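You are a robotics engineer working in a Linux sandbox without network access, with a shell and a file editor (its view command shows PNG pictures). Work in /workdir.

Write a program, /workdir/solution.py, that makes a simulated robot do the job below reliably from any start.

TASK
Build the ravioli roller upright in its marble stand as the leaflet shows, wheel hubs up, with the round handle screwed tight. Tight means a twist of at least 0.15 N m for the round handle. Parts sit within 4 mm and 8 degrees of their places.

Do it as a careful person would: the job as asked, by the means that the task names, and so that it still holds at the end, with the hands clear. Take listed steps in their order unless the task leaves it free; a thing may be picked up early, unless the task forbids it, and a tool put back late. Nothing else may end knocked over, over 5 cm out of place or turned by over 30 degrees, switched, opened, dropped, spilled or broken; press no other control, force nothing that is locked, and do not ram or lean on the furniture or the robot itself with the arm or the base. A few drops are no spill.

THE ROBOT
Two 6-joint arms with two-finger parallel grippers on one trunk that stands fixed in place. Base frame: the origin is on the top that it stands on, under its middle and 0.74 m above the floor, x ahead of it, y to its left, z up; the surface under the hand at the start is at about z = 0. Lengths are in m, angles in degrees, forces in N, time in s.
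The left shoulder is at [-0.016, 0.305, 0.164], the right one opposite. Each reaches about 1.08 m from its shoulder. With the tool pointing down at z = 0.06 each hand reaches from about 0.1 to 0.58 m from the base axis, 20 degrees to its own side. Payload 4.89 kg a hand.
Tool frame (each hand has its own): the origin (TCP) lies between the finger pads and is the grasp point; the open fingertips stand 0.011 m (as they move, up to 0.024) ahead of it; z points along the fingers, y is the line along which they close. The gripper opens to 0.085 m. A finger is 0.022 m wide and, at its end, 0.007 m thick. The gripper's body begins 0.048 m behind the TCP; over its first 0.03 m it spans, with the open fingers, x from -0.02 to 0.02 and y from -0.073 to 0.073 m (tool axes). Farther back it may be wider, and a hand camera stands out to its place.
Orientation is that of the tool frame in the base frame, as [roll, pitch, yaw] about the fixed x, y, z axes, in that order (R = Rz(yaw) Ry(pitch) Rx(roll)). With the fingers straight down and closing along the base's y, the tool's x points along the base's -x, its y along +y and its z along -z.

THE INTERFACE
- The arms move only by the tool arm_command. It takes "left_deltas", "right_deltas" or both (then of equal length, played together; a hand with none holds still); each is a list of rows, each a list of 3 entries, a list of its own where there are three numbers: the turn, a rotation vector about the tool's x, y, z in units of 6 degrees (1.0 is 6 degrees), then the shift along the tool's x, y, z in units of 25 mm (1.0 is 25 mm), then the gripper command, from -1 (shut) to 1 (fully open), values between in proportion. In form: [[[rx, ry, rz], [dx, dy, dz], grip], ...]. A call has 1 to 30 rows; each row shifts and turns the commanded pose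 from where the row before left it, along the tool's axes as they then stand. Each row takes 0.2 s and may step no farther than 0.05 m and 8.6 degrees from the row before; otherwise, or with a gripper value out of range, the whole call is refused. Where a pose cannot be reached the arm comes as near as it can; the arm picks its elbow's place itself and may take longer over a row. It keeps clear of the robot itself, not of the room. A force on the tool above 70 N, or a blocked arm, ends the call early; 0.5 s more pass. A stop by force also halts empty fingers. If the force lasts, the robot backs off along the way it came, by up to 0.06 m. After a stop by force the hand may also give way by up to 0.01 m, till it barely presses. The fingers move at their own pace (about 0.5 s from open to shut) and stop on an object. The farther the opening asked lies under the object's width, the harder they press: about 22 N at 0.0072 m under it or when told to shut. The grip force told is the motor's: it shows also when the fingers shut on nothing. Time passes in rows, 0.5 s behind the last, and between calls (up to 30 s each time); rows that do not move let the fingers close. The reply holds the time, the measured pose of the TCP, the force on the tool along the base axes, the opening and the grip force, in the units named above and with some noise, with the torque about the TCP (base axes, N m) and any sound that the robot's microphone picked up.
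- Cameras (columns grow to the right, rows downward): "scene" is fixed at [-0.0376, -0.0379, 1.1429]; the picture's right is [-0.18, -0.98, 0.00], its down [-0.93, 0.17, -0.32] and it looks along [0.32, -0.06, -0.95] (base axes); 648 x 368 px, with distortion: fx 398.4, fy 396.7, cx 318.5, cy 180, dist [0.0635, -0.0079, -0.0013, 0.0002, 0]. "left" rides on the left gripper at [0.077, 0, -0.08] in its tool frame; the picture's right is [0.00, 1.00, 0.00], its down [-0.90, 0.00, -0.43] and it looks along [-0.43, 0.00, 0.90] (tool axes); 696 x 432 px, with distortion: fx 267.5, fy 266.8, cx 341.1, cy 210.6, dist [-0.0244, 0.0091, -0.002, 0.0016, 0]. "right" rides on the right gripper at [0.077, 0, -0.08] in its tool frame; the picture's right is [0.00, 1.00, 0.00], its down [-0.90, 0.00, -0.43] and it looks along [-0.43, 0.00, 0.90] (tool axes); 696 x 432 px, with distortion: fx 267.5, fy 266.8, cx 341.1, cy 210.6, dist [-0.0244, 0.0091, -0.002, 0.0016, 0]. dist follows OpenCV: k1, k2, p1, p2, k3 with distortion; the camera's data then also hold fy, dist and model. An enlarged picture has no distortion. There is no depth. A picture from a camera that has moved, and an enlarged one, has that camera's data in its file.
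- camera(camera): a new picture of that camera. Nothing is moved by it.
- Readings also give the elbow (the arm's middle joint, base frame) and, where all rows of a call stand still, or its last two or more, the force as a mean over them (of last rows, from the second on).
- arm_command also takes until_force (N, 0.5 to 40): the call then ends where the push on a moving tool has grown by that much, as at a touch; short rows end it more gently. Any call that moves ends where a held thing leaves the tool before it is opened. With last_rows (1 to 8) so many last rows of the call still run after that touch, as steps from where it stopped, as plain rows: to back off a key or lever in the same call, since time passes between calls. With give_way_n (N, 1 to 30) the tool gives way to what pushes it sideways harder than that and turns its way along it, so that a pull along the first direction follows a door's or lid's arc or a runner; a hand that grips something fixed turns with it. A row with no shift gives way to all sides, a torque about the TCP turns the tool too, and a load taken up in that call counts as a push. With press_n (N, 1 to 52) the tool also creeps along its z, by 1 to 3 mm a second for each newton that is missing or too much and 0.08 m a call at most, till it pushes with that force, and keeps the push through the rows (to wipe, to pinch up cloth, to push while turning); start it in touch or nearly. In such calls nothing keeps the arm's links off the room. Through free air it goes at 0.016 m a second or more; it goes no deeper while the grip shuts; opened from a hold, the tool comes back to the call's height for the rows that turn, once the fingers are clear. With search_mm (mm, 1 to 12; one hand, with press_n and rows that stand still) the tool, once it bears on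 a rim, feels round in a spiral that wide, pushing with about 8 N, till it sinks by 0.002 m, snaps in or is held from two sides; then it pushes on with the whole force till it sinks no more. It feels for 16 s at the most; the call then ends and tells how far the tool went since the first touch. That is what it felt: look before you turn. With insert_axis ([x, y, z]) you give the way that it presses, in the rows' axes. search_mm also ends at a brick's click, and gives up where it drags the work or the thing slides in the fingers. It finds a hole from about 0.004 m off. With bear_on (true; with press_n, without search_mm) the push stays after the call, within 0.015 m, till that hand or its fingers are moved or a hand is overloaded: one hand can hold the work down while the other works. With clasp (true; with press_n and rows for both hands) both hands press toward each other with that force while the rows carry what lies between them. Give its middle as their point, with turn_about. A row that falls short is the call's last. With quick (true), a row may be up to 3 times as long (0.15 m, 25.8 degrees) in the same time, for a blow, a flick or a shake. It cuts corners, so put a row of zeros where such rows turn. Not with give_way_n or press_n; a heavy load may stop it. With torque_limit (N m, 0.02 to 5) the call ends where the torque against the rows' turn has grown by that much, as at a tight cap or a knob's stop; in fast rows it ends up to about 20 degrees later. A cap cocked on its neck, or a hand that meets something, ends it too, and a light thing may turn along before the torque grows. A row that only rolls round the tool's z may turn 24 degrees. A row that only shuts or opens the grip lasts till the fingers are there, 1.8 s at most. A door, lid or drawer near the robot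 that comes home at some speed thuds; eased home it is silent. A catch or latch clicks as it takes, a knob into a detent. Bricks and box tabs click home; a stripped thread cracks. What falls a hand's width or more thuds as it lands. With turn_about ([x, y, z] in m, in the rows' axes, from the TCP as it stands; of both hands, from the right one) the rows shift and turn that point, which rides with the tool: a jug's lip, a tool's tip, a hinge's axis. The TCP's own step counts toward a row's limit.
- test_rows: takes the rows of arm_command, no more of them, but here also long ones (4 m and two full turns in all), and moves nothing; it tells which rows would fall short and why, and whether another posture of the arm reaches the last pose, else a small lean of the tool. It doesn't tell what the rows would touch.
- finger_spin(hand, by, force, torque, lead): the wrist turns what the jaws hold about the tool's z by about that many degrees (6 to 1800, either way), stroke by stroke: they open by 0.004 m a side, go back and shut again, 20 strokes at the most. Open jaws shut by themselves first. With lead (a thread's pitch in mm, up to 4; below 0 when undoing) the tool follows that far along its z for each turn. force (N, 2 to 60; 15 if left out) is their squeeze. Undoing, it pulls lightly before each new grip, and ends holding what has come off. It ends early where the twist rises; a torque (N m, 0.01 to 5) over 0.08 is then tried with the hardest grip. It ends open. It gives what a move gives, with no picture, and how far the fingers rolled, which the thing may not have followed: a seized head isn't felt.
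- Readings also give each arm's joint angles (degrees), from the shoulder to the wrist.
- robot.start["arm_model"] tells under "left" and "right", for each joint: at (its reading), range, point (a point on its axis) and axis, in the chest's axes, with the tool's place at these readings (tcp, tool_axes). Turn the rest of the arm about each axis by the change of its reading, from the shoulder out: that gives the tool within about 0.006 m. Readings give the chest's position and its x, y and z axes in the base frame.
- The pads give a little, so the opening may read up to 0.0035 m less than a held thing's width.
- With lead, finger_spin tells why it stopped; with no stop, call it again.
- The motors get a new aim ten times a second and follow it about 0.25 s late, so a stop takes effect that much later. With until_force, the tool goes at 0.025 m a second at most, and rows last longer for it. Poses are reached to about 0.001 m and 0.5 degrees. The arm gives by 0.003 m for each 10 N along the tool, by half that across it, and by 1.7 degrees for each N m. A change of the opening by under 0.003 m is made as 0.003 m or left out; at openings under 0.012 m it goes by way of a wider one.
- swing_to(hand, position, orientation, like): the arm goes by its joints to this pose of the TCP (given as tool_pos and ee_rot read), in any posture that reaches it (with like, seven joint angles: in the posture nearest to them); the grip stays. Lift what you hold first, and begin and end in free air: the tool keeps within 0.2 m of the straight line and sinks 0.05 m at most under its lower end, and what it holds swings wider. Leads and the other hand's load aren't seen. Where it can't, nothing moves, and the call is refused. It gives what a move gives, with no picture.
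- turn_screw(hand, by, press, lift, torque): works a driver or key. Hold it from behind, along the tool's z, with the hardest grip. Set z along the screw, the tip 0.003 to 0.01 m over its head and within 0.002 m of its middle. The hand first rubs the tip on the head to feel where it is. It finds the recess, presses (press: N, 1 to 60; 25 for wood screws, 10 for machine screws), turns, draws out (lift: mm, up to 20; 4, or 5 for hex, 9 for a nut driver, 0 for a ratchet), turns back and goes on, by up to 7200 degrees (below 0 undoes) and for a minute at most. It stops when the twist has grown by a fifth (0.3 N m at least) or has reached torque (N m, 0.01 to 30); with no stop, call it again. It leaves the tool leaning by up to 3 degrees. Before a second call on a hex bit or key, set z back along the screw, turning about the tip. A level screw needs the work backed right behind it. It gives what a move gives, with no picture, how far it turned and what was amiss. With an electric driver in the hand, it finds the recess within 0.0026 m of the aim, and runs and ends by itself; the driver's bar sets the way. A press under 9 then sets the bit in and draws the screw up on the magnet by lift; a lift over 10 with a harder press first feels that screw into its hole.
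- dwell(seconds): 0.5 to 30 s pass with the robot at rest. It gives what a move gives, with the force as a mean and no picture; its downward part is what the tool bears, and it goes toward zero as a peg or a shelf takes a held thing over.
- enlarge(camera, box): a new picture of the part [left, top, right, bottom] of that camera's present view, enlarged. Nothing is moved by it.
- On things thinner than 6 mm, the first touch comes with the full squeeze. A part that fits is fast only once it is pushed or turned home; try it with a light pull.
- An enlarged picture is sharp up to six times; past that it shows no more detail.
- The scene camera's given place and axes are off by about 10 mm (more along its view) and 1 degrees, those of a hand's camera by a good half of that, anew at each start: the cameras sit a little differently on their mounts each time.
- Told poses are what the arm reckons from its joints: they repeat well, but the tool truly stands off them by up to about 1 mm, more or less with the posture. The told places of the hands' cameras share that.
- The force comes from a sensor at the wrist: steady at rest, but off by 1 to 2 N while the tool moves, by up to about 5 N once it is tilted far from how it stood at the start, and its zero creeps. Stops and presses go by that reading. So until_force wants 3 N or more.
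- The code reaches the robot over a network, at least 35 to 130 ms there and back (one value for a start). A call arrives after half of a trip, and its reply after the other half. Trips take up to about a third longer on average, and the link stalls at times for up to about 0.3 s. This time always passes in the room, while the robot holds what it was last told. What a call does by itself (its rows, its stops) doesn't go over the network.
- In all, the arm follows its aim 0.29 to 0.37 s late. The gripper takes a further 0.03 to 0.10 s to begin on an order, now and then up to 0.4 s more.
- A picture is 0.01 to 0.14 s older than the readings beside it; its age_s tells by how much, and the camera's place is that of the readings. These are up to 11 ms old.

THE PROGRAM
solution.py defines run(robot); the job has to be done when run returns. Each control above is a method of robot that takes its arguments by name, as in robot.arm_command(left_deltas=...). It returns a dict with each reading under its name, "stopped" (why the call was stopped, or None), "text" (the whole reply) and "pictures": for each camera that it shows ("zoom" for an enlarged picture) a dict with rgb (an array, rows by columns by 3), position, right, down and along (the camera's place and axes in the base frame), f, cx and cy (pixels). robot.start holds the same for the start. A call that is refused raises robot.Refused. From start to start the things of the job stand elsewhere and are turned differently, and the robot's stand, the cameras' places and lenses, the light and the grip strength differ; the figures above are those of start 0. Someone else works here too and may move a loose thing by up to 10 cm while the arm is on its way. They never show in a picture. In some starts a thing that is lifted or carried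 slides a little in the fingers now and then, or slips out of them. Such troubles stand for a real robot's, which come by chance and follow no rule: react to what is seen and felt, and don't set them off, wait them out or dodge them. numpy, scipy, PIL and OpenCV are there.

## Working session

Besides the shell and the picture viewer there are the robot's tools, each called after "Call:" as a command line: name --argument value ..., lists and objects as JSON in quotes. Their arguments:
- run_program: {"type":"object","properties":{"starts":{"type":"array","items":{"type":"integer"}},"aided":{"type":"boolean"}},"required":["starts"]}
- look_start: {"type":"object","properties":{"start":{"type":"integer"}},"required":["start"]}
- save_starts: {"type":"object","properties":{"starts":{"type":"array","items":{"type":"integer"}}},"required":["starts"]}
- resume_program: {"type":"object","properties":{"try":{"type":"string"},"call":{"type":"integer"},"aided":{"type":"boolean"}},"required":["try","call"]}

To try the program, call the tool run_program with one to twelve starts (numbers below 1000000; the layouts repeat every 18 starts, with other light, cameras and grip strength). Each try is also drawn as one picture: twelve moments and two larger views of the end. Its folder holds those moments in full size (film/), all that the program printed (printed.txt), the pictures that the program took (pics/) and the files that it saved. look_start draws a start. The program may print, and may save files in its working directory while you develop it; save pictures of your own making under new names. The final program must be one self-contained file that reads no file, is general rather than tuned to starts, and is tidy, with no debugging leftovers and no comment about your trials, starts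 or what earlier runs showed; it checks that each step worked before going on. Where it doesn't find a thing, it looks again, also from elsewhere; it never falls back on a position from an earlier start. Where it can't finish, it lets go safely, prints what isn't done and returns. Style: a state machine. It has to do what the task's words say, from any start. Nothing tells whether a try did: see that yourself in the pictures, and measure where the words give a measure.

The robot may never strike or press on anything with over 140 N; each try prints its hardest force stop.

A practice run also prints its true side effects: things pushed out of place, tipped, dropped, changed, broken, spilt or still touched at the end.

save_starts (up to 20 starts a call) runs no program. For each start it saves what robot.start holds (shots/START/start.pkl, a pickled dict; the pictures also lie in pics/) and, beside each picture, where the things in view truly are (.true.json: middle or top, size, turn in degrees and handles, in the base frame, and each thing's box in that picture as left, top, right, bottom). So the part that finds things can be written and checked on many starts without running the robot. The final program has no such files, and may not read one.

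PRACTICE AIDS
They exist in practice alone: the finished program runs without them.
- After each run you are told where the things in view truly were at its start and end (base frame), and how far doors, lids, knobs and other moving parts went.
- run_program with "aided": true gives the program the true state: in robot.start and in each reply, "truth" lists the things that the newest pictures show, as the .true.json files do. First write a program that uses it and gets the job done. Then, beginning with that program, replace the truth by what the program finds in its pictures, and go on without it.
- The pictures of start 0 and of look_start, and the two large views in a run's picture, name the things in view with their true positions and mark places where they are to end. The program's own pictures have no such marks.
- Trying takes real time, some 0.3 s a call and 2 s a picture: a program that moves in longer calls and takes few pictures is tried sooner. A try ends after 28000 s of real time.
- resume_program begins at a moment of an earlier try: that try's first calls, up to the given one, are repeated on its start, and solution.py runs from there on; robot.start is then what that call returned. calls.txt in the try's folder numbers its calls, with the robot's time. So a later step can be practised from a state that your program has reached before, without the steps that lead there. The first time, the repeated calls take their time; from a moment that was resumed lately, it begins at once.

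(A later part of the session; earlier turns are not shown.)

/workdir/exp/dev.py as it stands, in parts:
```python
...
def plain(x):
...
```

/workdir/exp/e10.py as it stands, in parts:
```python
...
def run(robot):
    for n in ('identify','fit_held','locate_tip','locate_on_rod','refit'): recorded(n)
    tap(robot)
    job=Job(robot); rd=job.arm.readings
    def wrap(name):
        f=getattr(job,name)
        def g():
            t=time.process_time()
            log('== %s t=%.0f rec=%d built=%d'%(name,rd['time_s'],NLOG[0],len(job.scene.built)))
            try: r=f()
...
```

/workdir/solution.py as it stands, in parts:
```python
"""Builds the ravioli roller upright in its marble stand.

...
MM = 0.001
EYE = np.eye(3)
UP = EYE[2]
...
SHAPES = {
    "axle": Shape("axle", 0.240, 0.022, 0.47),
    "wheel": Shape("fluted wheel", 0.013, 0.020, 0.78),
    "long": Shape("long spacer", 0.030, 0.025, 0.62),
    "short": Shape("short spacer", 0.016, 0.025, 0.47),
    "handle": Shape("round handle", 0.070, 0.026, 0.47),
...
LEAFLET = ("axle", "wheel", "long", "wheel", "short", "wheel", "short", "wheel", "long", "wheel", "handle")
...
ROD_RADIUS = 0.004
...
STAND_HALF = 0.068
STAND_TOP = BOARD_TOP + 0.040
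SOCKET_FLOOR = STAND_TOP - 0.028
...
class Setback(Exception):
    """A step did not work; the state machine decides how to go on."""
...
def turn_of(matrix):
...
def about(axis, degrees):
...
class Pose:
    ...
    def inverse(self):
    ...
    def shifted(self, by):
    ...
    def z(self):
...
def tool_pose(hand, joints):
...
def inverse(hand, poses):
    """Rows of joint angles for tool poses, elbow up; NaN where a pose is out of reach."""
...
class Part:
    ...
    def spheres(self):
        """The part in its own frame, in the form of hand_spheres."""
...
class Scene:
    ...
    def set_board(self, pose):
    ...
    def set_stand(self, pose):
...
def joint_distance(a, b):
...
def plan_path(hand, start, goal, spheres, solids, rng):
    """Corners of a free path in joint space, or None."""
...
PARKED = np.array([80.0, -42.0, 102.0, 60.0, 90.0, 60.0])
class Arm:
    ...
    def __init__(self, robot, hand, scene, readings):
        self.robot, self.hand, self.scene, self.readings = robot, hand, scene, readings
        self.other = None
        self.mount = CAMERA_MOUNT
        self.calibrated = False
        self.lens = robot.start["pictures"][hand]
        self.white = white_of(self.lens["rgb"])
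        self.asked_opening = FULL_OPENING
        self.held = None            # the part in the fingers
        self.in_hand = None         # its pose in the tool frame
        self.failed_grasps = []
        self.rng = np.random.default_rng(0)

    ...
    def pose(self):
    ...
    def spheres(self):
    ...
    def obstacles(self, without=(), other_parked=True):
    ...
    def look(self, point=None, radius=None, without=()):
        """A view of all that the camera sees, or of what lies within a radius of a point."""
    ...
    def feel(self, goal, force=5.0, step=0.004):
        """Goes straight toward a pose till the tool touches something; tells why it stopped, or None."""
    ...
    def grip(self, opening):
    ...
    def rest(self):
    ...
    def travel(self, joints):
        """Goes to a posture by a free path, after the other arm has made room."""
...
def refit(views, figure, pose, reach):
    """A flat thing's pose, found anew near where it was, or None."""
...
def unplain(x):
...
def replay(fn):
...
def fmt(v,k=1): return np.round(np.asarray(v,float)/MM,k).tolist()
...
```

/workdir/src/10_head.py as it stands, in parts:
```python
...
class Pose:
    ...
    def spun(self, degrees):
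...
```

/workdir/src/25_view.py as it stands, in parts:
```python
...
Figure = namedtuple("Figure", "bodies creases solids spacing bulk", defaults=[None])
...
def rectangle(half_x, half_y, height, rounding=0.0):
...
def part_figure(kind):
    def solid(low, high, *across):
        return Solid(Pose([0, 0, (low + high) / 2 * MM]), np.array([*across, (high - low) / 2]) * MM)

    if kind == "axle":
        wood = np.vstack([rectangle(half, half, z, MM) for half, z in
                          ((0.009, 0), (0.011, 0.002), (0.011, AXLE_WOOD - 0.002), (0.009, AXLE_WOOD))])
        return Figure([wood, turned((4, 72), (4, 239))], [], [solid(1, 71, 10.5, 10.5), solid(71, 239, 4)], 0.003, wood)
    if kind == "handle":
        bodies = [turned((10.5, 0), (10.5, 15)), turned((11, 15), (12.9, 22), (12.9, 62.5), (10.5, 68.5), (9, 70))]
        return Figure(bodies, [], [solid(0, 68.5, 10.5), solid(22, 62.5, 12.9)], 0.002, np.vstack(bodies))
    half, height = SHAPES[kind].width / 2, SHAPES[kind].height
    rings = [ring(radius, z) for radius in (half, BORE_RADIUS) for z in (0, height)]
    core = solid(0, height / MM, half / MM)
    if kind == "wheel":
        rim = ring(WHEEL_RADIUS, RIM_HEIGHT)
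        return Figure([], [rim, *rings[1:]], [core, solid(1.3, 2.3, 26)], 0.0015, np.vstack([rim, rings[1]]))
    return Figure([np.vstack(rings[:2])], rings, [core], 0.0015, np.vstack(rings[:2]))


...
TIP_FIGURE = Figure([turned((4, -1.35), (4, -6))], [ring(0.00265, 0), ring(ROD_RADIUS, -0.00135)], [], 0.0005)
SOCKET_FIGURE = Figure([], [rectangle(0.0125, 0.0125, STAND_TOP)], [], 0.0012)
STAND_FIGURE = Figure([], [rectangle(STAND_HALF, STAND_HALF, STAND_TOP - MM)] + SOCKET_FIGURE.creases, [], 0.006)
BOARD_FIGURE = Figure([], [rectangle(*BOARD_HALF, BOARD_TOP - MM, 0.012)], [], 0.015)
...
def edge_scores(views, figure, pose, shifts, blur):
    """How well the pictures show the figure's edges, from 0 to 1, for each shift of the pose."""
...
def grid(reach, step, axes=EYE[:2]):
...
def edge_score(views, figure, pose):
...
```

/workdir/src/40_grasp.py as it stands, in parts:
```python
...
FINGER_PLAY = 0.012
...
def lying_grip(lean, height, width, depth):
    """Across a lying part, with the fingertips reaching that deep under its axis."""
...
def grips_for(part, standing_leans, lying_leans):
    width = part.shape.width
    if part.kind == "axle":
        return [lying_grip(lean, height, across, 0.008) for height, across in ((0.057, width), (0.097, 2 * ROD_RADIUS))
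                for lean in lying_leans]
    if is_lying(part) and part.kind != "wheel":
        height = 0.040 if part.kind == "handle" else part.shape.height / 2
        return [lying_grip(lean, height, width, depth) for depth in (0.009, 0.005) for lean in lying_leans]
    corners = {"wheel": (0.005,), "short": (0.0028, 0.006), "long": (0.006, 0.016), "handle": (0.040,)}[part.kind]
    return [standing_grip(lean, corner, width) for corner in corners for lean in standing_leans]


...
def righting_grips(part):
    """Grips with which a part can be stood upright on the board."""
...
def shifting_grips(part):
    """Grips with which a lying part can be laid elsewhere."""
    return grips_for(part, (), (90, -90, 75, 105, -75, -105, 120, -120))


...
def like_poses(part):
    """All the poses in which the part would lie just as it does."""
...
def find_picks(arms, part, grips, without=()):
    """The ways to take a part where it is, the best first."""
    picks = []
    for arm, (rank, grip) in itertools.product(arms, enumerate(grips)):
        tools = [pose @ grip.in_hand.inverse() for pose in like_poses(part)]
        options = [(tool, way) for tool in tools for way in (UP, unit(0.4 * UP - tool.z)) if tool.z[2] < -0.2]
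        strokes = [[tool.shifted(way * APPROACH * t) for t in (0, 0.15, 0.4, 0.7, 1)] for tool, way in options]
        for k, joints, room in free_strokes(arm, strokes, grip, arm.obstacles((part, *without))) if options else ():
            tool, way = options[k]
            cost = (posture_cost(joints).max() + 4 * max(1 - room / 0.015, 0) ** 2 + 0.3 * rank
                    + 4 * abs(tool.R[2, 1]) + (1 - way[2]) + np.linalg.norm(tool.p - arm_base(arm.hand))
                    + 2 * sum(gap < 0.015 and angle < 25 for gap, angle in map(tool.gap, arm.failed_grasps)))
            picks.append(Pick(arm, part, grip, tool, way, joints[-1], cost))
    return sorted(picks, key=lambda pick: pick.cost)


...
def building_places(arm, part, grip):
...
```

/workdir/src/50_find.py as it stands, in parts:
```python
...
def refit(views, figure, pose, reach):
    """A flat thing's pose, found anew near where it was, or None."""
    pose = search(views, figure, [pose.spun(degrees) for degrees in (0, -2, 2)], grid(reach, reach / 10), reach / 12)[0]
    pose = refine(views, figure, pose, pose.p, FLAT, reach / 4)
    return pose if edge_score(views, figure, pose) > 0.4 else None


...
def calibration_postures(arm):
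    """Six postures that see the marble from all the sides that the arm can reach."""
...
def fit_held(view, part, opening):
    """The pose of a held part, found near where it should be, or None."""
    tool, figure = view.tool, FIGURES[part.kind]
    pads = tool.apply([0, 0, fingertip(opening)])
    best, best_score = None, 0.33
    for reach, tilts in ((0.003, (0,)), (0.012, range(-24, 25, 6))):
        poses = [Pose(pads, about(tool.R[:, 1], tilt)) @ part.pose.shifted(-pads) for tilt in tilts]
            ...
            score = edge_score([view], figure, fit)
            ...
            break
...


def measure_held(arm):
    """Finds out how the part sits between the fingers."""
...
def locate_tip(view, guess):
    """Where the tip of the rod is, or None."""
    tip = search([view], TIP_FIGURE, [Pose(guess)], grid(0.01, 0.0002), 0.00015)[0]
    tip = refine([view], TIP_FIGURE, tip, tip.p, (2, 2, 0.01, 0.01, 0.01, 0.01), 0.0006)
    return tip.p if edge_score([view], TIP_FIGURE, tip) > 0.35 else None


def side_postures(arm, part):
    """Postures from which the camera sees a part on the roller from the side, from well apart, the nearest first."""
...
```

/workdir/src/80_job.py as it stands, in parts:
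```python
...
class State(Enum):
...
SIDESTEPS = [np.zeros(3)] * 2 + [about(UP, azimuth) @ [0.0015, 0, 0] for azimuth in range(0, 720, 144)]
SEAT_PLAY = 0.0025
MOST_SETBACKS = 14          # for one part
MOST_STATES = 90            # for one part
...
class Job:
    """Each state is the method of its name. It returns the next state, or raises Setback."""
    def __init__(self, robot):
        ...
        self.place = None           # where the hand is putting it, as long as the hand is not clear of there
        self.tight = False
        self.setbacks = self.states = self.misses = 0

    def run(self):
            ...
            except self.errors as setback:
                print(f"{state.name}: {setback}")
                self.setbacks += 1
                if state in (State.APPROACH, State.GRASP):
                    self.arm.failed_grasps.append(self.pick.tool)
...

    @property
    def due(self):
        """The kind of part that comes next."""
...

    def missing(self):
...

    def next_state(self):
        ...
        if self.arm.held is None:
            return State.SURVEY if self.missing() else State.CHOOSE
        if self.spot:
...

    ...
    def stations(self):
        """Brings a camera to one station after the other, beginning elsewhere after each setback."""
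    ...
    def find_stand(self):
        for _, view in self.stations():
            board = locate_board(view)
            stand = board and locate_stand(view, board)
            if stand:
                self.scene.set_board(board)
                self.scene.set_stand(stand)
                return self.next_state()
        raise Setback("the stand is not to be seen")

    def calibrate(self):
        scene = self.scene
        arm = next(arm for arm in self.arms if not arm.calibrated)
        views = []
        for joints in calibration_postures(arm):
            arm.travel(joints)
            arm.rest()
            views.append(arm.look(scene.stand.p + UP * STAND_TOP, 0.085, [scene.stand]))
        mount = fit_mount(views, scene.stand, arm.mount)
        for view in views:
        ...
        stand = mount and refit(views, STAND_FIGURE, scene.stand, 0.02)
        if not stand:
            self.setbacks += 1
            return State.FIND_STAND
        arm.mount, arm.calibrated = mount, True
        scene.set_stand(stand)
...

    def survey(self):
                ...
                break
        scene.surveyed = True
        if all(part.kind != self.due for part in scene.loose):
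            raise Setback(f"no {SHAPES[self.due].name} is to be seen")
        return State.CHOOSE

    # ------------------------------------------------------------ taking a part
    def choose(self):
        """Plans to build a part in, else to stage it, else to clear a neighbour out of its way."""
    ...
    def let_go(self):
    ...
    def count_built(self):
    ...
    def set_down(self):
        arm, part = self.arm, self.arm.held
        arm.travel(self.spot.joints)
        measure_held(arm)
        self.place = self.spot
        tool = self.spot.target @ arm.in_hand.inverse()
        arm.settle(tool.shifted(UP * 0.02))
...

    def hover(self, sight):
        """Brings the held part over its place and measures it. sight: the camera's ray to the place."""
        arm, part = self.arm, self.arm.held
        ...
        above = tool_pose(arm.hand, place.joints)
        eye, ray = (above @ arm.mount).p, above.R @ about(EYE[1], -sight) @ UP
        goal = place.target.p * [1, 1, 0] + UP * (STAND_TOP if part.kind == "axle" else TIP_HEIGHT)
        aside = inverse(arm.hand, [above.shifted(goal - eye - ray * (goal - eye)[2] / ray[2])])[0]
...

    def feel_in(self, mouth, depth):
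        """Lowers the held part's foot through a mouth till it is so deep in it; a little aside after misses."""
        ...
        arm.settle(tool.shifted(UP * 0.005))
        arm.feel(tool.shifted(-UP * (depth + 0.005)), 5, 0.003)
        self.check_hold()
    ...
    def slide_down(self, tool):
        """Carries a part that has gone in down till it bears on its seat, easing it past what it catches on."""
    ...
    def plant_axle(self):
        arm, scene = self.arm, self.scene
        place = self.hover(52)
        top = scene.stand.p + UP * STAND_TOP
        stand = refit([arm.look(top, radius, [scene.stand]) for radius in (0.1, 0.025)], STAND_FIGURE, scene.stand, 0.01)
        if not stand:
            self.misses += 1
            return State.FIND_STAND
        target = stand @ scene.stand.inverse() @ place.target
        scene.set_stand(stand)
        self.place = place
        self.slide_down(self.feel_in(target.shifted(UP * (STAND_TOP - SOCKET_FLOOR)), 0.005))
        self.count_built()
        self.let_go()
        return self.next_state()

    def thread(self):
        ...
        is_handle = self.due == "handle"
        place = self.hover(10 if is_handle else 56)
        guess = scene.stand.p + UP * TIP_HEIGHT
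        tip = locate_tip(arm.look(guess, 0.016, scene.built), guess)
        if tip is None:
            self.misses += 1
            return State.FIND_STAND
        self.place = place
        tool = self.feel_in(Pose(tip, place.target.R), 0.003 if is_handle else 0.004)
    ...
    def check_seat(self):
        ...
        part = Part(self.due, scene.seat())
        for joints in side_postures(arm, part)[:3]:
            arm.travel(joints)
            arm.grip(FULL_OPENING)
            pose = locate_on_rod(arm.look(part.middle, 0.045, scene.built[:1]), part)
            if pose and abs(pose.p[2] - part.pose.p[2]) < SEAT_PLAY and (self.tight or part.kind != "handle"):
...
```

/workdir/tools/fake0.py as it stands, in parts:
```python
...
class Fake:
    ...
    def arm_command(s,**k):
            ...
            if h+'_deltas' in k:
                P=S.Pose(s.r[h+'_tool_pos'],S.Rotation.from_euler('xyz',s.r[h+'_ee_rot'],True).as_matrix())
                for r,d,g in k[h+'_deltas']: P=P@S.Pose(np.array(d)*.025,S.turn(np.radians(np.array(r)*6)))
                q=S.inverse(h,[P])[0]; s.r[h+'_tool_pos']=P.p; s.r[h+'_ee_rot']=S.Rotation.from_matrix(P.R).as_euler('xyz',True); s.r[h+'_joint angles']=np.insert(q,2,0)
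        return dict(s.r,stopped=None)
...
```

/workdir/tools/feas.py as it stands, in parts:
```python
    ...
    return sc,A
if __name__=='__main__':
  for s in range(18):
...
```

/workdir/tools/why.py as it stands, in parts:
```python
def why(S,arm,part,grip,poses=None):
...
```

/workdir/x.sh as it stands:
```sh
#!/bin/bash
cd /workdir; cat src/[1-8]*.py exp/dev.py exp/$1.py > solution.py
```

View /workdir/v/a.png

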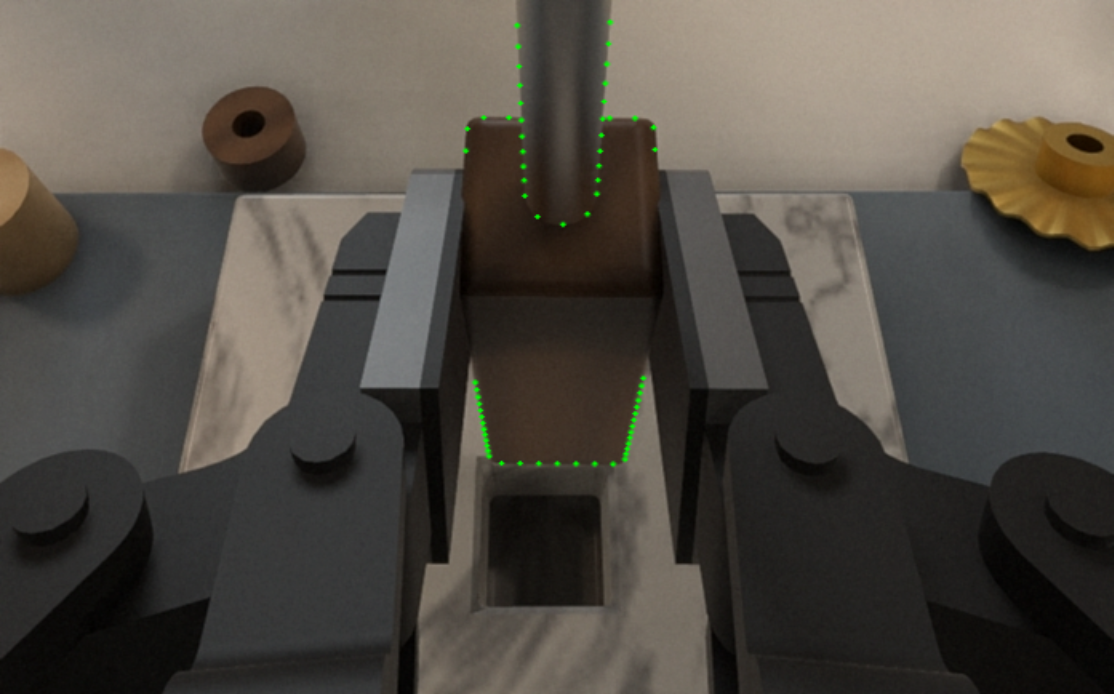

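```bash
cd /workdir && sed -i 's/wood = np.vstack(\[rectangle(half, half, z, MM) for half, z in/wood = np.vstack([rectangle(half, half, z, 0.002) for half, z in/' src/25_view.py && ./x.sh e10 && cat > /tmp/t.py <<'EOF'
import sys,glob; sys.path.insert(0,'/workdir')
from solution import *
for f in sorted(glob.glob('runs/01[67]_start*/rec/*refit.pkl')):
    a,r,T=replay(f)
    if len(a[0])!=2: continue
    t=[t for t in T if t['name']=='marble stand'][0]; o=[]
    for vs in (a[0],a[0][:1]):
        p=refit(vs,STAND_FIGURE,a[2],a[3]) 
        o.append('none' if p is None else '%s %.1f e%.2f'%(fmt((p.p-t['centre'])[:2]),(np.degrees(turn_of(p.R))[2]-t['yaw']+45)%90-45,edge_score(vs,STAND_FIGURE,p)))
    print(f[5:],fmt((a[2].p-t['centre'])[:2]),o)
EOF
python3 /tmp/t.py
```

```text
016_start4/rec/020_refit.pkl [1.0, -0.6] ['[-0.5, 0.0] 2.3 e0.51', '[-0.2, -0.2] 2.0 e0.45']
017_start0/rec/022_refit.pkl [-0.1, -0.0] ['[1.2, -0.2] 0.7 e0.45', 'none']
017_start0/rec/024_refit.pkl [1.2, -0.2] ['[-0.1, -0.3] -0.3 e0.53', '[0.0, -0.4] -0.3 e0.44']
017_start0/rec/026_refit.pkl [-0.1, -0.3] ['[0.9, -0.3] 0.3 e0.46', '[0.0, -0.4] 0.0 e0.44']
017_start0/rec/028_refit.pkl [0.9, -0.3] ['[-0.2, -0.3] -0.2 e0.53', '[-0.2, -0.5] -0.3 e0.45']
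017_start1/rec/020_refit.pkl [0.1, 0.1] ['[-0.6, -0.3] -0.3 e0.48', '[-0.7, -0.3] -0.4 e0.42']
017_start2/rec/028_refit.pkl [0.3, 0.3] ['[2.3, -1.2] -1.9 e0.50', '[2.5, -1.4] -2.1 e0.44']
017_start2/rec/030_refit.pkl [2.3, -1.2] ['none', '[-0.0, -0.3] 0.4 e0.42']
017_start2/rec/032_refit.pkl [-0.9, 0.4] ['[0.0, -0.3] 0.5 e0.44', 'none']
017_start3/rec/030_refit.pkl [0.1, -0.1] ['[-0.3, -0.2] -0.3 e0.51', '[-0.5, -0.4] -0.6 e0.44']
```

```bash
cd /workdir && python3 - <<'EOF'
def sub(fn,*pairs):
    s=open(fn).read()
    for a,b in pairs:
        assert s.count(a)==1,(fn,a,s.count(a)); s=s.replace(a,b)
    open(fn,'w').write(s)
open('tools/sub.py','w').write('''def sub(fn,*pairs):
    fn='/workdir/'+fn; s=open(fn).read()
    for a,b in pairs:
        assert s.count(a)==1,(fn,a,s.count(a)); s=s.replace(a,b)
    open(fn,'w').write(s)
def between(fn,a,b,new):
    fn='/workdir/'+fn; s=open(fn).read(); i=s.index(a); j=s.index(b,i) if b else len(s)
    open(fn,'w').write(s[:i]+new+s[j:])
''')
sub('src/40_grasp.py',("""        return [lying_grip(lean, height, across, 0.008) for height, across in ((0.057, width), (0.097, 2 * ROD_RADIUS))
                for lean in lying_leans]""","""        return [lying_grip(lean, height, width, 0.008) for height in (0.057, 0.048) for lean in lying_leans]"""))
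sub('src/25_view.py',("""SOCKET_FIGURE = Figure([], [rectangle(0.0125, 0.0125, STAND_TOP)], [], 0.0012)
STAND_FIGURE = Figure([], [rectangle(STAND_HALF, STAND_HALF, STAND_TOP - MM)] + SOCKET_FIGURE.creases, [], 0.006)""",
"""STAND_FIGURE = Figure([], [rectangle(half, half, STAND_TOP - MM) for half in (STAND_HALF, 0.012)], [], 0.006)"""))
sub('src/50_find.py',("best, best_score = None, 0.33","best, best_score = None, 0.43"),
 ("return pose if edge_score(views, figure, pose) > 0.4 else None","return pose if edge_score(views, figure, pose) > 0.35 else None"),
 ('''    """Where the tip of the rod is, or None."""\n''','''    """Where the tip of the rod is, or None."""\n    view.screens = []\n'''))
sub('src/80_job.py',
("""            if stand:
                self.scene.set_board(board)
                self.scene.set_stand(stand)
                return self.next_state()
""","""            if stand:
                scene.set_board(board)
                scene.set_stand(stand)
                if arm.calibrated and not scene.built:
                    scene.set_stand(refit(self.stand_views(arm), STAND_FIGURE, stand, 0.01) or stand)
                return self.next_state()
"""),
("        for _, view in self.stations():\n","        scene = self.scene\n        for arm, view in self.stations():\n"),
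("""    def calibrate(self):
        scene = self.scene
        arm = next(arm for arm in self.arms if not arm.calibrated)
        views = []
        for joints in calibration_postures(arm):
            arm.travel(joints)
            arm.rest()
            views.append(arm.look(scene.stand.p + UP * STAND_TOP, 0.085, [scene.stand]))
""","""    def stand_views(self, arm):
        views = []
        for joints in calibration_postures(arm):
            arm.travel(joints)
            arm.rest()
            views.append(arm.look(self.scene.stand.p + UP * STAND_TOP, 0.085, [self.scene.stand]))
        return views

    def calibrate(self):
        scene = self.scene
        arm = next(arm for arm in self.arms if not arm.calibrated)
        views = self.stand_views(arm)
"""),
("""            return State.SURVEY if self.missing() else State.CHOOSE""","""            return State.SURVEY if self.missing() - self.unseen else State.CHOOSE"""),
("""        self.tight = False
        self.setbacks""","""        self.unseen = Counter()     # the parts that the last survey did not find
        self.tight = False
        self.setbacks"""),
("""        scene.surveyed = True
        if all(part.kind != self.due for part in scene.loose):
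            raise Setback(f"no {SHAPES[self.due].name} is to be seen")
        return State.CHOOSE
""","""        scene.surveyed, self.unseen = True, self.missing()
        if any(part.kind == self.due for part in scene.loose):
            return State.CHOOSE
        self.note_setback(f"no {SHAPES[self.due].name} lies in sight")
        return State.CHECK_SEAT
"""),
("""                print(f"{state.name}: {setback}")
                self.setbacks += 1
""","""                self.note_setback(setback)
"""),
("""    @property
    def due(self):""","""    def note_setback(self, reason):
        print(f"Setback: {reason}")
        self.setbacks += 1

    @property
    def due(self):"""),
("""        if not stand:
            self.setbacks += 1
            return State.FIND_STAND
""","""        if not stand:
            self.note_setback(f"the {arm.hand} camera's views of the stand do not agree")
            return State.FIND_STAND
"""),
('''measures it. sight: the camera's ray to the place."""''','''measures it; the camera sees the place past the sight."""'''),
("""        eye, ray = (above @ arm.mount).p, above.R @ about(EYE[1], -sight) @ UP
""","""        eye, ray = (above @ arm.mount).p, above.R @ (sight - arm.mount.p)
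"""),
("""        place = self.hover(52)
        top = scene.stand.p + UP * STAND_TOP
        stand = refit([arm.look(top, radius, [scene.stand]) for radius in (0.1, 0.025)], STAND_FIGURE, scene.stand, 0.01)
        if not stand:
            self.misses += 1
            return State.FIND_STAND
        target = stand @ scene.stand.inverse() @ place.target
        scene.set_stand(stand)
        self.place = place
        self.slide_down(self.feel_in(target.shifted(UP * (STAND_TOP - SOCKET_FLOOR)), 0.005))
        self.count_built()
        self.let_go()
        return self.next_state()
""","""        place = self.hover(SIGHT_PAST_BODY)
        view = arm.look(scene.stand.p + UP * STAND_TOP, 0.1, [scene.stand])
        if edge_scores([view], STAND_FIGURE, scene.stand, grid(0.002, 0.0005), 0.0005).max() < 0.22:
            self.misses += 1
            self.note_setback("the stand is not where it was")
            return State.FIND_STAND
        self.place = place
        self.slide_down(self.feel_in(place.target.shifted(UP * (STAND_TOP - SOCKET_FLOOR)), 0.0015))
        self.let_go()
        return State.CHECK_SEAT
"""),
("self.hover(10 if is_handle else 56)","self.hover(SIGHT_PAST_HANDLE if is_handle else SIGHT_PAST_BODY)"),
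("""        if tip is None:
            self.misses += 1
""","""        if tip is None:
            self.misses += 1
            self.note_setback("the tip of the rod is not where it was")
"""),
("SEAT_PLAY = 0.0025\n","""SIGHT_PAST_BODY = np.array([0, 0, -0.032])          # points in the tool frame on free lines of sight
SIGHT_PAST_HANDLE = np.array([0.058, 0, 0.02])
SEAT_PLAY = 0.0025
"""),
("arm.feel(tool.shifted(-UP * (depth + 0.005)), 5, 0.003)","arm.feel(tool.shifted(-UP * 0.009), 5, 0.003)"),
("        for joints in side_postures(arm, part)[:3]:","        for joints in side_postures(arm, part)[self.setbacks % 3:][:3]:"),
("arm.look(part.middle, 0.045, scene.built[:1])","arm.look(part.middle, 0.06, scene.built[:1])"),
)
EOF
sed -i "s/for n in ('identify','fit_held','locate_tip','locate_on_rod','refit')/for n in ('identify','fit_held','locate_tip','locate_on_rod','locate_board','locate_stand')/" exp/e10.py
./x.sh e10; cat > tools/dry.py <<'EOF'
# planning dry run on a recorded scene: dry.py scene.pk ...
import sys,glob; sys.path.insert(0,'/workdir'); sys.path.insert(0,'/workdir/tools')
import solution as S
from solution import *
from why import why
class Rob:
    class Refused(Exception): pass
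    start=pickle.load(open('/workdir/shots/0/start.pkl','rb'))
def put(arm,q):
    P=tool_pose(arm.hand,q); r=arm.readings; h=arm.hand
    r[h+'_tool_pos']=P.p; r[h+'_ee_rot']=Rotation.from_matrix(P.R).as_euler('xyz',True); r[h+'_joint angles']=np.insert(q,2,0)
def load(fn):
    job=Job(Rob()); sc=unplain(pickle.load(open(fn,'rb'))) if isinstance(fn,str) else fn
    job.scene.__dict__.update(sc.__dict__)
    for a in job.arms: put(a,PARKED); a.calibrated=True
    return job
def go(arm,q,paths):
    if paths:
        if joint_distance(arm.other.joints,PARKED)>3:
            o=arm.other
            if plan_path(o.hand,o.joints,PARKED,o.spheres(),o.obstacles(other_parked=False),o.rng) is None: return 'NOPARK'
        if plan_path(arm.hand,arm.joints,q,arm.spheres(),arm.obstacles(),arm.rng) is None: put(arm.other,PARKED); put(arm,q); return 'NOPATH'
    put(arm.other,PARKED); put(arm,q); return ''
def dry(job,paths=True):
    sc=job.scene; out=[]
    for n in range(30):
        if len(sc.built)==len(LEAFLET): return True,out
        keep=list(sc.loose)
        try: st=job.choose()
        except Setback as e: st=None
        if st is not State.APPROACH: sc.loose=keep; out.append('FAIL '+job.due); return False,out
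        p=job.pick; arm=job.arm=p.arm; arm.readings[arm.hand+'_opening']=p.grip.width+FINGER_PLAY
        a=go(arm,p.joints,paths); sc.loose.remove(p.part); arm.held,arm.in_hand=p.part,p.grip.in_hand; arm.readings[arm.hand+'_opening']=p.grip.width
        place=job.spot or building_places(arm,p.part,p.grip)[0]
        b=go(arm,place.joints,paths); arm.held=None
        put(arm,inverse(arm.hand,[(place.target@p.grip.in_hand.inverse()).shifted(place.way_out)])[0])
        out.append('%s%s%d%s(%.1f)%s%s'%(arm.hand[0].upper(),p.part.kind[0],p.grip.lean,'>' if job.spot else '',p.cost,a,b))
        if job.spot: sc.loose.append(Part(p.part.kind,place.target))
        else: job.count_built()
    return False,out
if __name__=='__main__':
    for f in sys.argv[1:]:
        t=time.time(); ok,out=dry(load(f)); print(f.split('/')[-3] if f.count('/')>1 else f,ok,' '.join(out),'%.0fs'%(time.time()-t))
EOF
cat > /tmp/t.py <<'EOF'
import sys; sys.path.insert(0,'/workdir/tools')
from dry import *
job=load(sorted(glob.glob('runs/017_start1/rec/*scene.pk'))[0]); print(dry(job,False))
p=[p for p in job.scene.loose if p.kind=='short'][0]; print(fmt(p.middle),p.pose.z.round(2))
for arm in job.arms:
    for g in shifting_grips(p)[:2]+righting_grips(p)[:1]: why(S,arm,p,g,like_poses(p)[:14])
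EOF
python3 /tmp/t.py; python3 tools/ov.py 2 0.6 $(grep -l . runs/017_start1/rec/0{1,4,5}*identify.pkl | tail -2)
```

```text
(False, ['Ra62(0.7)', 'Lw53(0.3)', 'Rl53(0.5)', 'Lw53(0.3)', 'Rs53(3.5)', 'Lw53(0.4)', 'FAIL short'])
[513.6, -97.0, 12.5] [-1.  0.  0.]
left short 90 0:-2.7@[0.35, 0.05, -0.0] 0:-2.7@[0.35, 0.05, -0.0] 0:-2.5@[0.35, 0.05, -0.0] 0:-5.6@[0.3, 0.0, -0.5] 0:-5.6@[0.3, 0.0, -0.5] 0:-9.5@[0.3, 0.0, -0.5] 0:-9.5@[0.3, 0.0, -0.5] 180:reach 180:reach 180:reach 180:reach 180:reach 180:reach 180:reach
left short -90 0:reach 0:reach 0:reach 0:reach 0:reach 0:reach 0:reach 180:-12.1@[0.64, -0.09, -0.0] 180:-13.9@[0.64, -0.09, -0.0] 180:-14.0@[0.64, -0.09, -0.0] 180:-17.1@[0.64, -0.09, -0.0] 180:-19.8@[0.64, -0.09, -0.0] 180:-19.6@[0.64, -0.09, -0.0] 180:-25.6@[0.64, -0.09, -0.0]
left short 50 0:-23.7@[0.3, 0.05, 0.17] 0:-8.8@[0.3, 0.05, 0.18] 0:-46.0@[0.3, 0.05, 0.14] 0:-11.9@[0.3, 0.05, 0.18] 0:-56.0@[0.3, 0.05, 0.12] 0:-12.1@[0.35, 0.05, -0.0] 0:-50.2@[0.3, 0.05, 0.12] 180:reach 180:reach 180:reach 180:reach 180:reach 180:reach 180:reach
right short 90 0:-2.7@[0.35, 0.05, -0.0] 0:-2.7@[0.35, 0.05, -0.0] 0:-2.5@[0.35, 0.05, -0.0] 0:-5.6@[0.3, 0.0, -0.5] 0:-5.6@[0.3, 0.0, -0.5] 0:-9.5@[0.3, 0.0, -0.5] 0:-9.5@[0.3, 0.0, -0.5] 180:reach 180:reach 180:-311.1@[0.3, 0.0, -0.5] 180:reach 180:-291.3@[0.3, 0.0, -0.5] 180:reach 180:reach
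right short -90 0:reach 0:reach 0:-311.1@[0.3, 0.0, -0.5] 0:reach 0:-291.3@[0.3, 0.0, -0.5] 0:reach 0:-258.5@[0.3, 0.0, -0.5] 180:-12.1@[0.64, -0.09, -0.0] 180:-13.9@[0.64, -0.09, -0.0] 180:-14.0@[0.64, -0.09, -0.0] 180:-17.1@[0.64, -0.09, -0.0] 180:-19.8@[0.64, -0.09, -0.0] 180:reach 180:-25.6@[0.64, -0.09, -0.0]
right short 50 0:-2.1@[0.35, 0.05, -0.0] 0:-6.3@[0.35, 0.05, -0.0] 0:-6.1@[0.35, 0.05, -0.0] 0:-6.3@[0.35, 0.05, -0.0] 0:-6.2@[0.35, 0.05, -0.0] 0:-38.7@[0.46, -0.5, -0.0] 0:-36.7@[0.3, 0.05, 0.17] 180:-307.6@[0.3, 0.0, -0.5] 180:-293.6@[0.3, 0.0, -0.5] 180:-311.0@[0.3, 0.0, -0.5] 180:-266.1@[0.3, 0.0, -0.5] 180:-303.4@[0.3, 0.0, -0.5] 180:-226.0@[0.3, 0.0, -0.5] 180:-285.6@[0.3, 0.0, -0.5]
```

View /workdir/v/a.png

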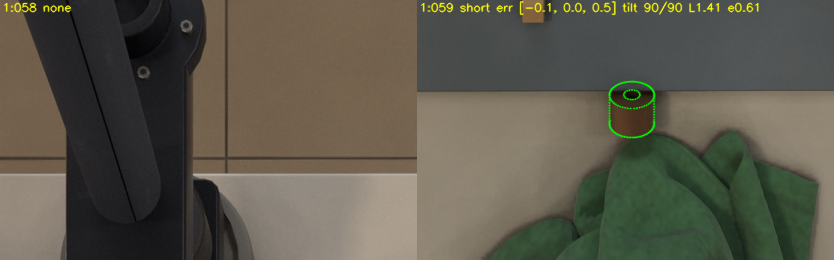

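```bash
cd /workdir && python3 - <<'EOF'
import sys; sys.path.insert(0,'tools')
from sub import *
sub('src/40_grasp.py',
("""        height = 0.040 if part.kind == "handle" else part.shape.height / 2
        return [lying_grip(lean, height, width, depth) for depth in (0.009, 0.005) for lean in lying_leans]
""","""        middle, play = (0.040, 0.012) if part.kind == "handle" else (part.shape.height / 2, 0.0055)
        return [lying_grip(lean, middle + aside, width, depth) for lean in lying_leans
                for aside, depth in ((0, 0.009), (0, 0.005), (play, 0.008), (-play, 0.008))]
"""),
('''    """Grips with which a lying part can be laid elsewhere."""
    return grips_for(part, (), (90, -90, 75, 105, -75, -105, 120, -120))
''','''    """Grips with which a lying part can be laid elsewhere: across it, or by the two ends of a spacer."""
    grips = grips_for(part, (), (90, -90, 75, 105, -75, -105, 120, -120))
    if grips and part.kind in ("long", "short"):
        across = lying_grip(-90, part.shape.height / 2, part.shape.height, 0)
        grips.append(across._replace(in_hand=Pose().spun(90) @ across.in_hand))
    return grips
'''),
("+ 0.3 * rank","+ 1.5 * rank / len(grips)"))
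sub('src/80_job.py',("""        arm.travel(self.spot.joints)
        measure_held(arm)
""","""        arm.travel(self.spot.joints)
        with suppress(Setback):
            measure_held(arm)
"""))
EOF
./x.sh e10; python3 tools/dry.py $(for s in 016_start4 017_start0 017_start1; do ls runs/$s/rec/*scene.pk | head -1; done); cat > /tmp/t.py <<'EOF'
import sys; sys.path.insert(0,'/workdir/tools')
from dry import *
a,r,T=replay('runs/015_start29/rec/031_identify.pkl'); sc=a[2]; sc.surveyed=True
print([(p.kind,fmt(p.middle,0)) for p in sc.loose], r and r.kind)
pickle.dump(plain(sc),open('/workdir/exp/scene11.pk','wb'))
t=time.time(); print(dry(load(sc)),time.time()-t)
EOF
python3 /tmp/t.py
```

```text
016_start4 True Ra72(1.0) Lw53(0.3) Ll53(0.8) Lw53(0.4) Ls53(0.4) Lw53(0.4) Ls59(1.0) Rw53(0.5) Ll53(1.3) Lw53(0.6) Lh50>(0.9) Rh0(0.5) 8s
017_start0 True Ra120>(5.2) La62(0.9) Lw53(0.4) Rl53(0.7) Lw53(0.5) Rs53(0.6) Lw53(0.6) Rs53(1.3) Lw53(0.6) Ll53(0.9) Lw53(0.7) Lh-90>(1.1) Rh50>(0.9) Lh0(0.5) 10s
017_start1 True Ra62(0.7) Lw53(0.3) Rl53(0.5) Lw53(0.3) Rs59(2.0) Lw53(0.4) Rs53(3.5) Lw53(0.5) Rl53(0.5) Lw53(0.6) Rh0(0.5) 8s
[('wheel', [328.0, 98.0, 19.0]), ('wheel', [232.0, 302.0, 19.0]), ('wheel', [104.0, 308.0, 18.0]), ('handle', [75.0, -183.0, 13.0]), ('long', [192.0, -157.0, 27.0]), ('long', [86.0, -44.0, 15.0]), ('axle', [351.0, 13.0, 23.0]), ('short', [427.0, -78.0, 12.0]), ('short', [64.0, 74.0, 8.0]), ('wheel', [232.0, 217.0, 19.0]), ('wheel', [11.0, 186.0, 7.0])] wheel
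(True, ['Ra62(0.8)', 'Lw53(0.3)', 'Rl53(0.3)', 'Lw53(0.3)', 'Rs53(0.8)', 'Lw53(0.4)', 'Rs53(2.6)', 'Lw53(0.5)', 'Ll53(1.4)', 'Rw53(1.2)', 'Lh-90>(1.7)', 'Rh50>(0.9)', 'Rh0(0.5)']) 9.342402935028076
```

Call:
run_program --starts '[5,6,7,11,18]' --aided true

```text
start 5: the program ran to its end; ended at 929 s after 573 calls; force stops 0; side effects: none; picture: runs/018_start5/film.png
truly, at the start (base frame, m): marble stand middle [0.295, 0.1, 0.032], turned -90.0 degrees; axle middle [0.45, -0.02, 0.023], turned 83.0 degrees; long spacer middle [0.192, 0.151, 0.015], turned -41.0 degrees; fluted wheel middle [0.188, 0.355, 0.014], turned -44.0 degrees; short spacer middle [0.215, -0.078, 0.02], turned 25.0 degrees; fluted wheel middle [0.306, 0.216, 0.019], turned -79.0 degrees; short spacer middle [0.373, -0.106, 0.02], turned -48.0 degrees; fluted wheel middle [0.287, 0.354, 0.019], turned -91.0 degrees; long spacer middle [0.348, -0.057, 0.027], turned -77.0 degrees; fluted wheel middle [0.427, 0.227, 0.019], turned -158.0 degrees; round handle middle [0.239, -0.125, 0.025], turned 85.0 degrees; ravioli roller leaflet middle [0.618, 0.361, 0.133], turned -90.0 degrees; green t-shirt middle [0.633, -0.041, 0.032], its own corners (two of the hem, then the upper outer ends) [[0.554, -0.045, 0.001], [0.626, -0.037, 0.001], [0.682, -0.139, 0.001], [0.578, 0.036, 0.001]], the middle of its top edge [0.717, -0.063, 0.005], 21% lying open; ravioli roller board middle [0.355, 0.1, 0.012], turned -90.0 degrees
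truly, at the end (base frame, m): marble stand middle [0.3, 0.104, 0.032], turned -94.0 degrees; axle middle [0.3, 0.104, 0.144], turned 176.0 degrees; fluted wheel middle [0.3, 0.103, 0.246], turned 74.0 degrees; long spacer middle [0.3, 0.103, 0.225], turned 13.0 degrees; fluted wheel middle [0.3, 0.103, 0.203], turned 9.0 degrees; short spacer middle [0.3, 0.103, 0.189], turned 31.0 degrees; fluted wheel middle [0.3, 0.103, 0.145], turned -84.0 degrees; short spacer middle [0.3, 0.103, 0.16], turned -73.0 degrees; fluted wheel middle [0.3, 0.103, 0.102], turned -76.0 degrees; long spacer middle [0.3, 0.103, 0.124], turned -64.0 degrees; fluted wheel middle [0.3, 0.103, 0.174], turned -133.0 degrees; round handle middle [0.3, 0.104, 0.29], turned -3.0 degrees
Setback: the round handle did not go in
Setback: the round handle did not go in
Setback: the round handle did not go in
Setback: the round handle did not go in
Setback: the round handle did not go in
Setback: the round handle did not go in
Setback: the round handle did not go in
Setback: the right arm did not get where it was sent (None)
Setback: the right arm did not get where it was sent (None)
Setback: no round handle lies in sight
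The roller is built and tight.

start 6: the program ran to its end; ended at 772 s after 438 calls; force stops 0; side effects: none; picture: runs/018_start6/film.png
truly, at the start (base frame, m): marble stand middle [0.295, -0.1, 0.032], turned -90.0 degrees; axle middle [0.45, -0.22, 0.023], turned 83.0 degrees; fluted wheel middle [0.255, 0.025, 0.019], turned -90.0 degrees; long spacer middle [0.179, -0.293, 0.012], turned -88.0 degrees; short spacer middle [0.188, -0.121, 0.008], turned -103.0 degrees; fluted wheel middle [0.433, 0.002, 0.019], turned -140.0 degrees; short spacer middle [0.352, -0.273, 0.02], turned -115.0 degrees; fluted wheel middle [0.33, 0.154, 0.019], turned -39.0 degrees; long spacer middle [0.398, -0.32, 0.027], turned 177.0 degrees; fluted wheel middle [0.464, 0.12, 0.019], turned -123.0 degrees; round handle middle [0.317, -0.351, 0.025], turned -166.0 degrees; red tea towel middle [0.46, -0.623, 0.02], its own corners [[0.569, -0.547, 0.001], [0.517, -0.646, 0.001], [0.513, -0.658, 0.013], [0.374, -0.585, 0.006]], 22% lying open; ravioli roller leaflet middle [0.631, 0.187, 0.133], turned -90.0 degrees; green t-shirt middle [0.633, -0.24, 0.032], its own corners (two of the hem, then the upper outer ends) [[0.554, -0.245, 0.001], [0.626, -0.236, 0.001], [0.682, -0.339, 0.001], [0.578, -0.164, 0.001]], the middle of its top edge [0.717, -0.263, 0.005], 21% lying open; ravioli roller board middle [0.355, -0.1, 0.012], turned -90.0 degrees
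truly, at the end (base frame, m): marble stand middle [0.295, -0.1, 0.032], turned -90.0 degrees; axle middle [0.295, -0.1, 0.144], turned 180.0 degrees; fluted wheel middle [0.294, -0.1, 0.174], turned -100.0 degrees; long spacer middle [0.295, -0.1, 0.225], turned 56.0 degrees; fluted wheel middle [0.295, -0.1, 0.102], turned 120.0 degrees; short spacer middle [0.295, -0.1, 0.189], turned 176.0 degrees; fluted wheel middle [0.294, -0.1, 0.203], turned -90.0 degrees; fluted wheel middle [0.294, -0.1, 0.145], turned -10.0 degrees; long spacer middle [0.294, -0.1, 0.124], turned 168.0 degrees; fluted wheel middle [0.295, -0.1, 0.246], turned -28.0 degrees; round handle middle [0.295, -0.1, 0.289], turned -30.0 degrees
The roller is built and tight.

start 7: the program ran to its end; ended at 812 s after 485 calls; force stops 1, the hardest at 70 N; side effects: none; picture: runs/018_start7/film.png
truly, at the start (base frame, m): marble stand middle [0.252, -0.008, 0.032], turned -90.0 degrees; axle middle [0.408, -0.127, 0.023], turned 83.0 degrees; fluted wheel middle [0.189, 0.147, 0.019], turned -170.0 degrees; long spacer middle [0.134, 0.033, 0.015], turned -132.0 degrees; fluted wheel middle [0.154, 0.246, 0.016], turned 11.0 degrees; short spacer middle [0.171, -0.179, 0.02], turned 36.0 degrees; fluted wheel middle [0.283, 0.115, 0.019], turned 114.0 degrees; short spacer middle [0.311, -0.132, 0.02], turned -93.0 degrees; fluted wheel middle [0.325, 0.251, 0.019], turned -125.0 degrees; long spacer middle [0.404, 0.027, 0.027], turned -60.0 degrees; fluted wheel middle [0.421, 0.11, 0.019], turned -171.0 degrees; round handle middle [0.219, -0.257, 0.025], turned 126.0 degrees; ravioli roller leaflet middle [0.58, 0.25, 0.133], turned -90.0 degrees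; green t-shirt middle [0.583, -0.141, 0.032], its own corners (two of the hem, then the upper outer ends) [[0.504, -0.145, 0.001], [0.576, -0.137, 0.001], [0.632, -0.239, 0.001], [0.528, -0.064, 0.001]], the middle of its top edge [0.667, -0.163, 0.005], 21% lying open; ravioli roller board middle [0.312, -0.007, 0.012], turned -90.0 degrees
truly, at the end (base frame, m): marble stand middle [0.253, -0.008, 0.032], turned -90.0 degrees; axle middle [0.252, -0.008, 0.144], turned -180.0 degrees; fluted wheel middle [0.251, -0.008, 0.174], turned -148.0 degrees; long spacer middle [0.251, -0.008, 0.225], turned -155.0 degrees; fluted wheel middle [0.251, -0.008, 0.246], turned 51.0 degrees; fluted wheel middle [0.251, -0.008, 0.145], turned 115.0 degrees; short spacer middle [0.251, -0.008, 0.189], turned -91.0 degrees; fluted wheel middle [0.251, -0.008, 0.102], turned -85.0 degrees; long spacer middle [0.251, -0.008, 0.124], turned -37.0 degrees; fluted wheel middle [0.251, -0.008, 0.203], turned -130.0 degrees; round handle middle [0.252, -0.008, 0.289], turned -62.0 degrees
Setback: the left arm did not get where it was sent (stopped in row 13 (left hand): the force on the tool passed its limit at 70 N (the readings are from after the stop); the commanded pose is now the measured one)
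Setback: no round handle lies in sight
The roller is built and tight.

start 11: the program ran to its end; ended at 919 s after 550 calls; force stops 1, the hardest at 70 N; side effects: none; picture: runs/018_start11/film.png
truly, at the start (base frame, m): marble stand middle [0.195, 0.05, 0.032], turned -90.0 degrees; axle middle [0.35, -0.07, 0.023], turned 83.0 degrees; fluted wheel middle [0.01, 0.187, 0.007], turned 152.0 degrees; long spacer middle [0.084, -0.044, 0.015], turned -116.0 degrees; short spacer middle [0.062, 0.075, 0.008], turned 49.0 degrees; fluted wheel middle [0.231, 0.218, 0.019], turned -56.0 degrees; short spacer middle [0.425, -0.077, 0.012], turned -85.0 degrees; fluted wheel middle [0.23, 0.304, 0.019], turned -39.0 degrees; long spacer middle [0.191, -0.157, 0.027], turned 126.0 degrees; fluted wheel middle [0.327, 0.099, 0.019], turned -100.0 degrees; round handle middle [0.074, -0.183, 0.013], turned -170.0 degrees; ravioli roller leaflet middle [0.53, 0.3, 0.133], turned -90.0 degrees; green t-shirt middle [0.533, -0.091, 0.032], its own corners (two of the hem, then the upper outer ends) [[0.454, -0.095, 0.001], [0.526, -0.087, 0.001], [0.582, -0.189, 0.001], [0.478, -0.014, 0.001]], the middle of its top edge [0.617, -0.113, 0.005], 21% lying open; ravioli roller board middle [0.255, 0.05, 0.012], turned -90.0 degrees
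truly, at the end (base frame, m): marble stand middle [0.195, 0.05, 0.032], turned -90.0 degrees; fluted wheel middle [0.196, 0.05, 0.174], turned 175.0 degrees; long spacer middle [0.196, 0.05, 0.225], turned -117.0 degrees; fluted wheel middle [0.196, 0.05, 0.246], turned -52.0 degrees; fluted wheel middle [0.196, 0.05, 0.145], turned -35.0 degrees; short spacer middle [0.196, 0.05, 0.16], turned -78.0 degrees; fluted wheel middle [0.195, 0.05, 0.102], turned -10.0 degrees; fluted wheel middle [0.196, 0.05, 0.203], turned -101.0 degrees; round handle middle [0.195, 0.05, 0.29], turned 16.0 degrees
Setback: the fingers did not close on the short spacer
Setback: the right arm did not get where it was sent (None)
Setback: the left arm did not get where it was sent (None)
Setback: the left arm did not get where it was sent (None)
Setback: the left arm did not get where it was sent (stopped in row 11 (left hand): the force on the tool passed its limit at 70 N (the readings are from after the stop); the commanded pose is now the measured one)
Setback: no round handle lies in sight
The roller is built and tight.

start 18: the program ran to its end; ended at 843 s after 487 calls; force stops 0; side effects: none; picture: runs/018_start18/film.png
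truly, at the start (base frame, m): marble stand middle [0.245, -0.1, 0.032], turned -90.0 degrees; axle middle [0.4, -0.22, 0.023], turned 83.0 degrees; fluted wheel middle [0.089, -0.125, 0.007], turned -3.0 degrees; long spacer middle [0.12, -0.242, 0.012], turned 95.0 degrees; fluted wheel middle [0.17, 0.123, 0.019], turned 64.0 degrees; short spacer middle [0.184, -0.217, 0.02], turned -36.0 degrees; fluted wheel middle [0.281, 0.068, 0.019], turned -56.0 degrees; short spacer middle [0.445, -0.077, 0.02], turned -111.0 degrees; fluted wheel middle [0.386, 0.148, 0.019], turned 70.0 degrees; long spacer middle [0.439, -0.159, 0.027], turned 17.0 degrees; fluted wheel middle [0.406, 0.051, 0.019], turned 107.0 degrees; round handle middle [0.186, -0.355, 0.025], turned 95.0 degrees; ravioli roller leaflet middle [0.573, 0.179, 0.133], turned -92.0 degrees; red tea towel middle [0.41, -0.623, 0.02], its own corners [[0.519, -0.547, 0.001], [0.467, -0.646, 0.001], [0.463, -0.658, 0.013], [0.324, -0.585, 0.006]], 22% lying open; green t-shirt middle [0.583, -0.24, 0.032], its own corners (two of the hem, then the upper outer ends) [[0.504, -0.245, 0.001], [0.576, -0.236, 0.001], [0.632, -0.339, 0.001], [0.528, -0.164, 0.001]], the middle of its top edge [0.667, -0.263, 0.005], 21% lying open; ravioli roller board middle [0.305, -0.1, 0.012], turned -90.0 degrees
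truly, at the end (base frame, m): marble stand middle [0.245, -0.1, 0.032], turned -90.0 degrees; axle middle [0.244, -0.1, 0.144], turned 180.0 degrees; fluted wheel middle [0.245, -0.101, 0.246], turned 35.0 degrees; long spacer middle [0.245, -0.1, 0.225], turned -52.0 degrees; fluted wheel middle [0.244, -0.1, 0.102], turned 119.0 degrees; short spacer middle [0.245, -0.1, 0.16], turned -46.0 degrees; fluted wheel middle [0.244, -0.101, 0.145], turned -25.0 degrees; short spacer middle [0.244, -0.101, 0.189], turned 154.0 degrees; fluted wheel middle [0.244, -0.101, 0.174], turned 180.0 degrees; long spacer middle [0.244, -0.1, 0.124], turned -54.0 degrees; fluted wheel middle [0.245, -0.1, 0.203], turned 168.0 degrees; round handle middle [0.244, -0.1, 0.289], turned -41.0 degrees
The roller is built and tight.
```

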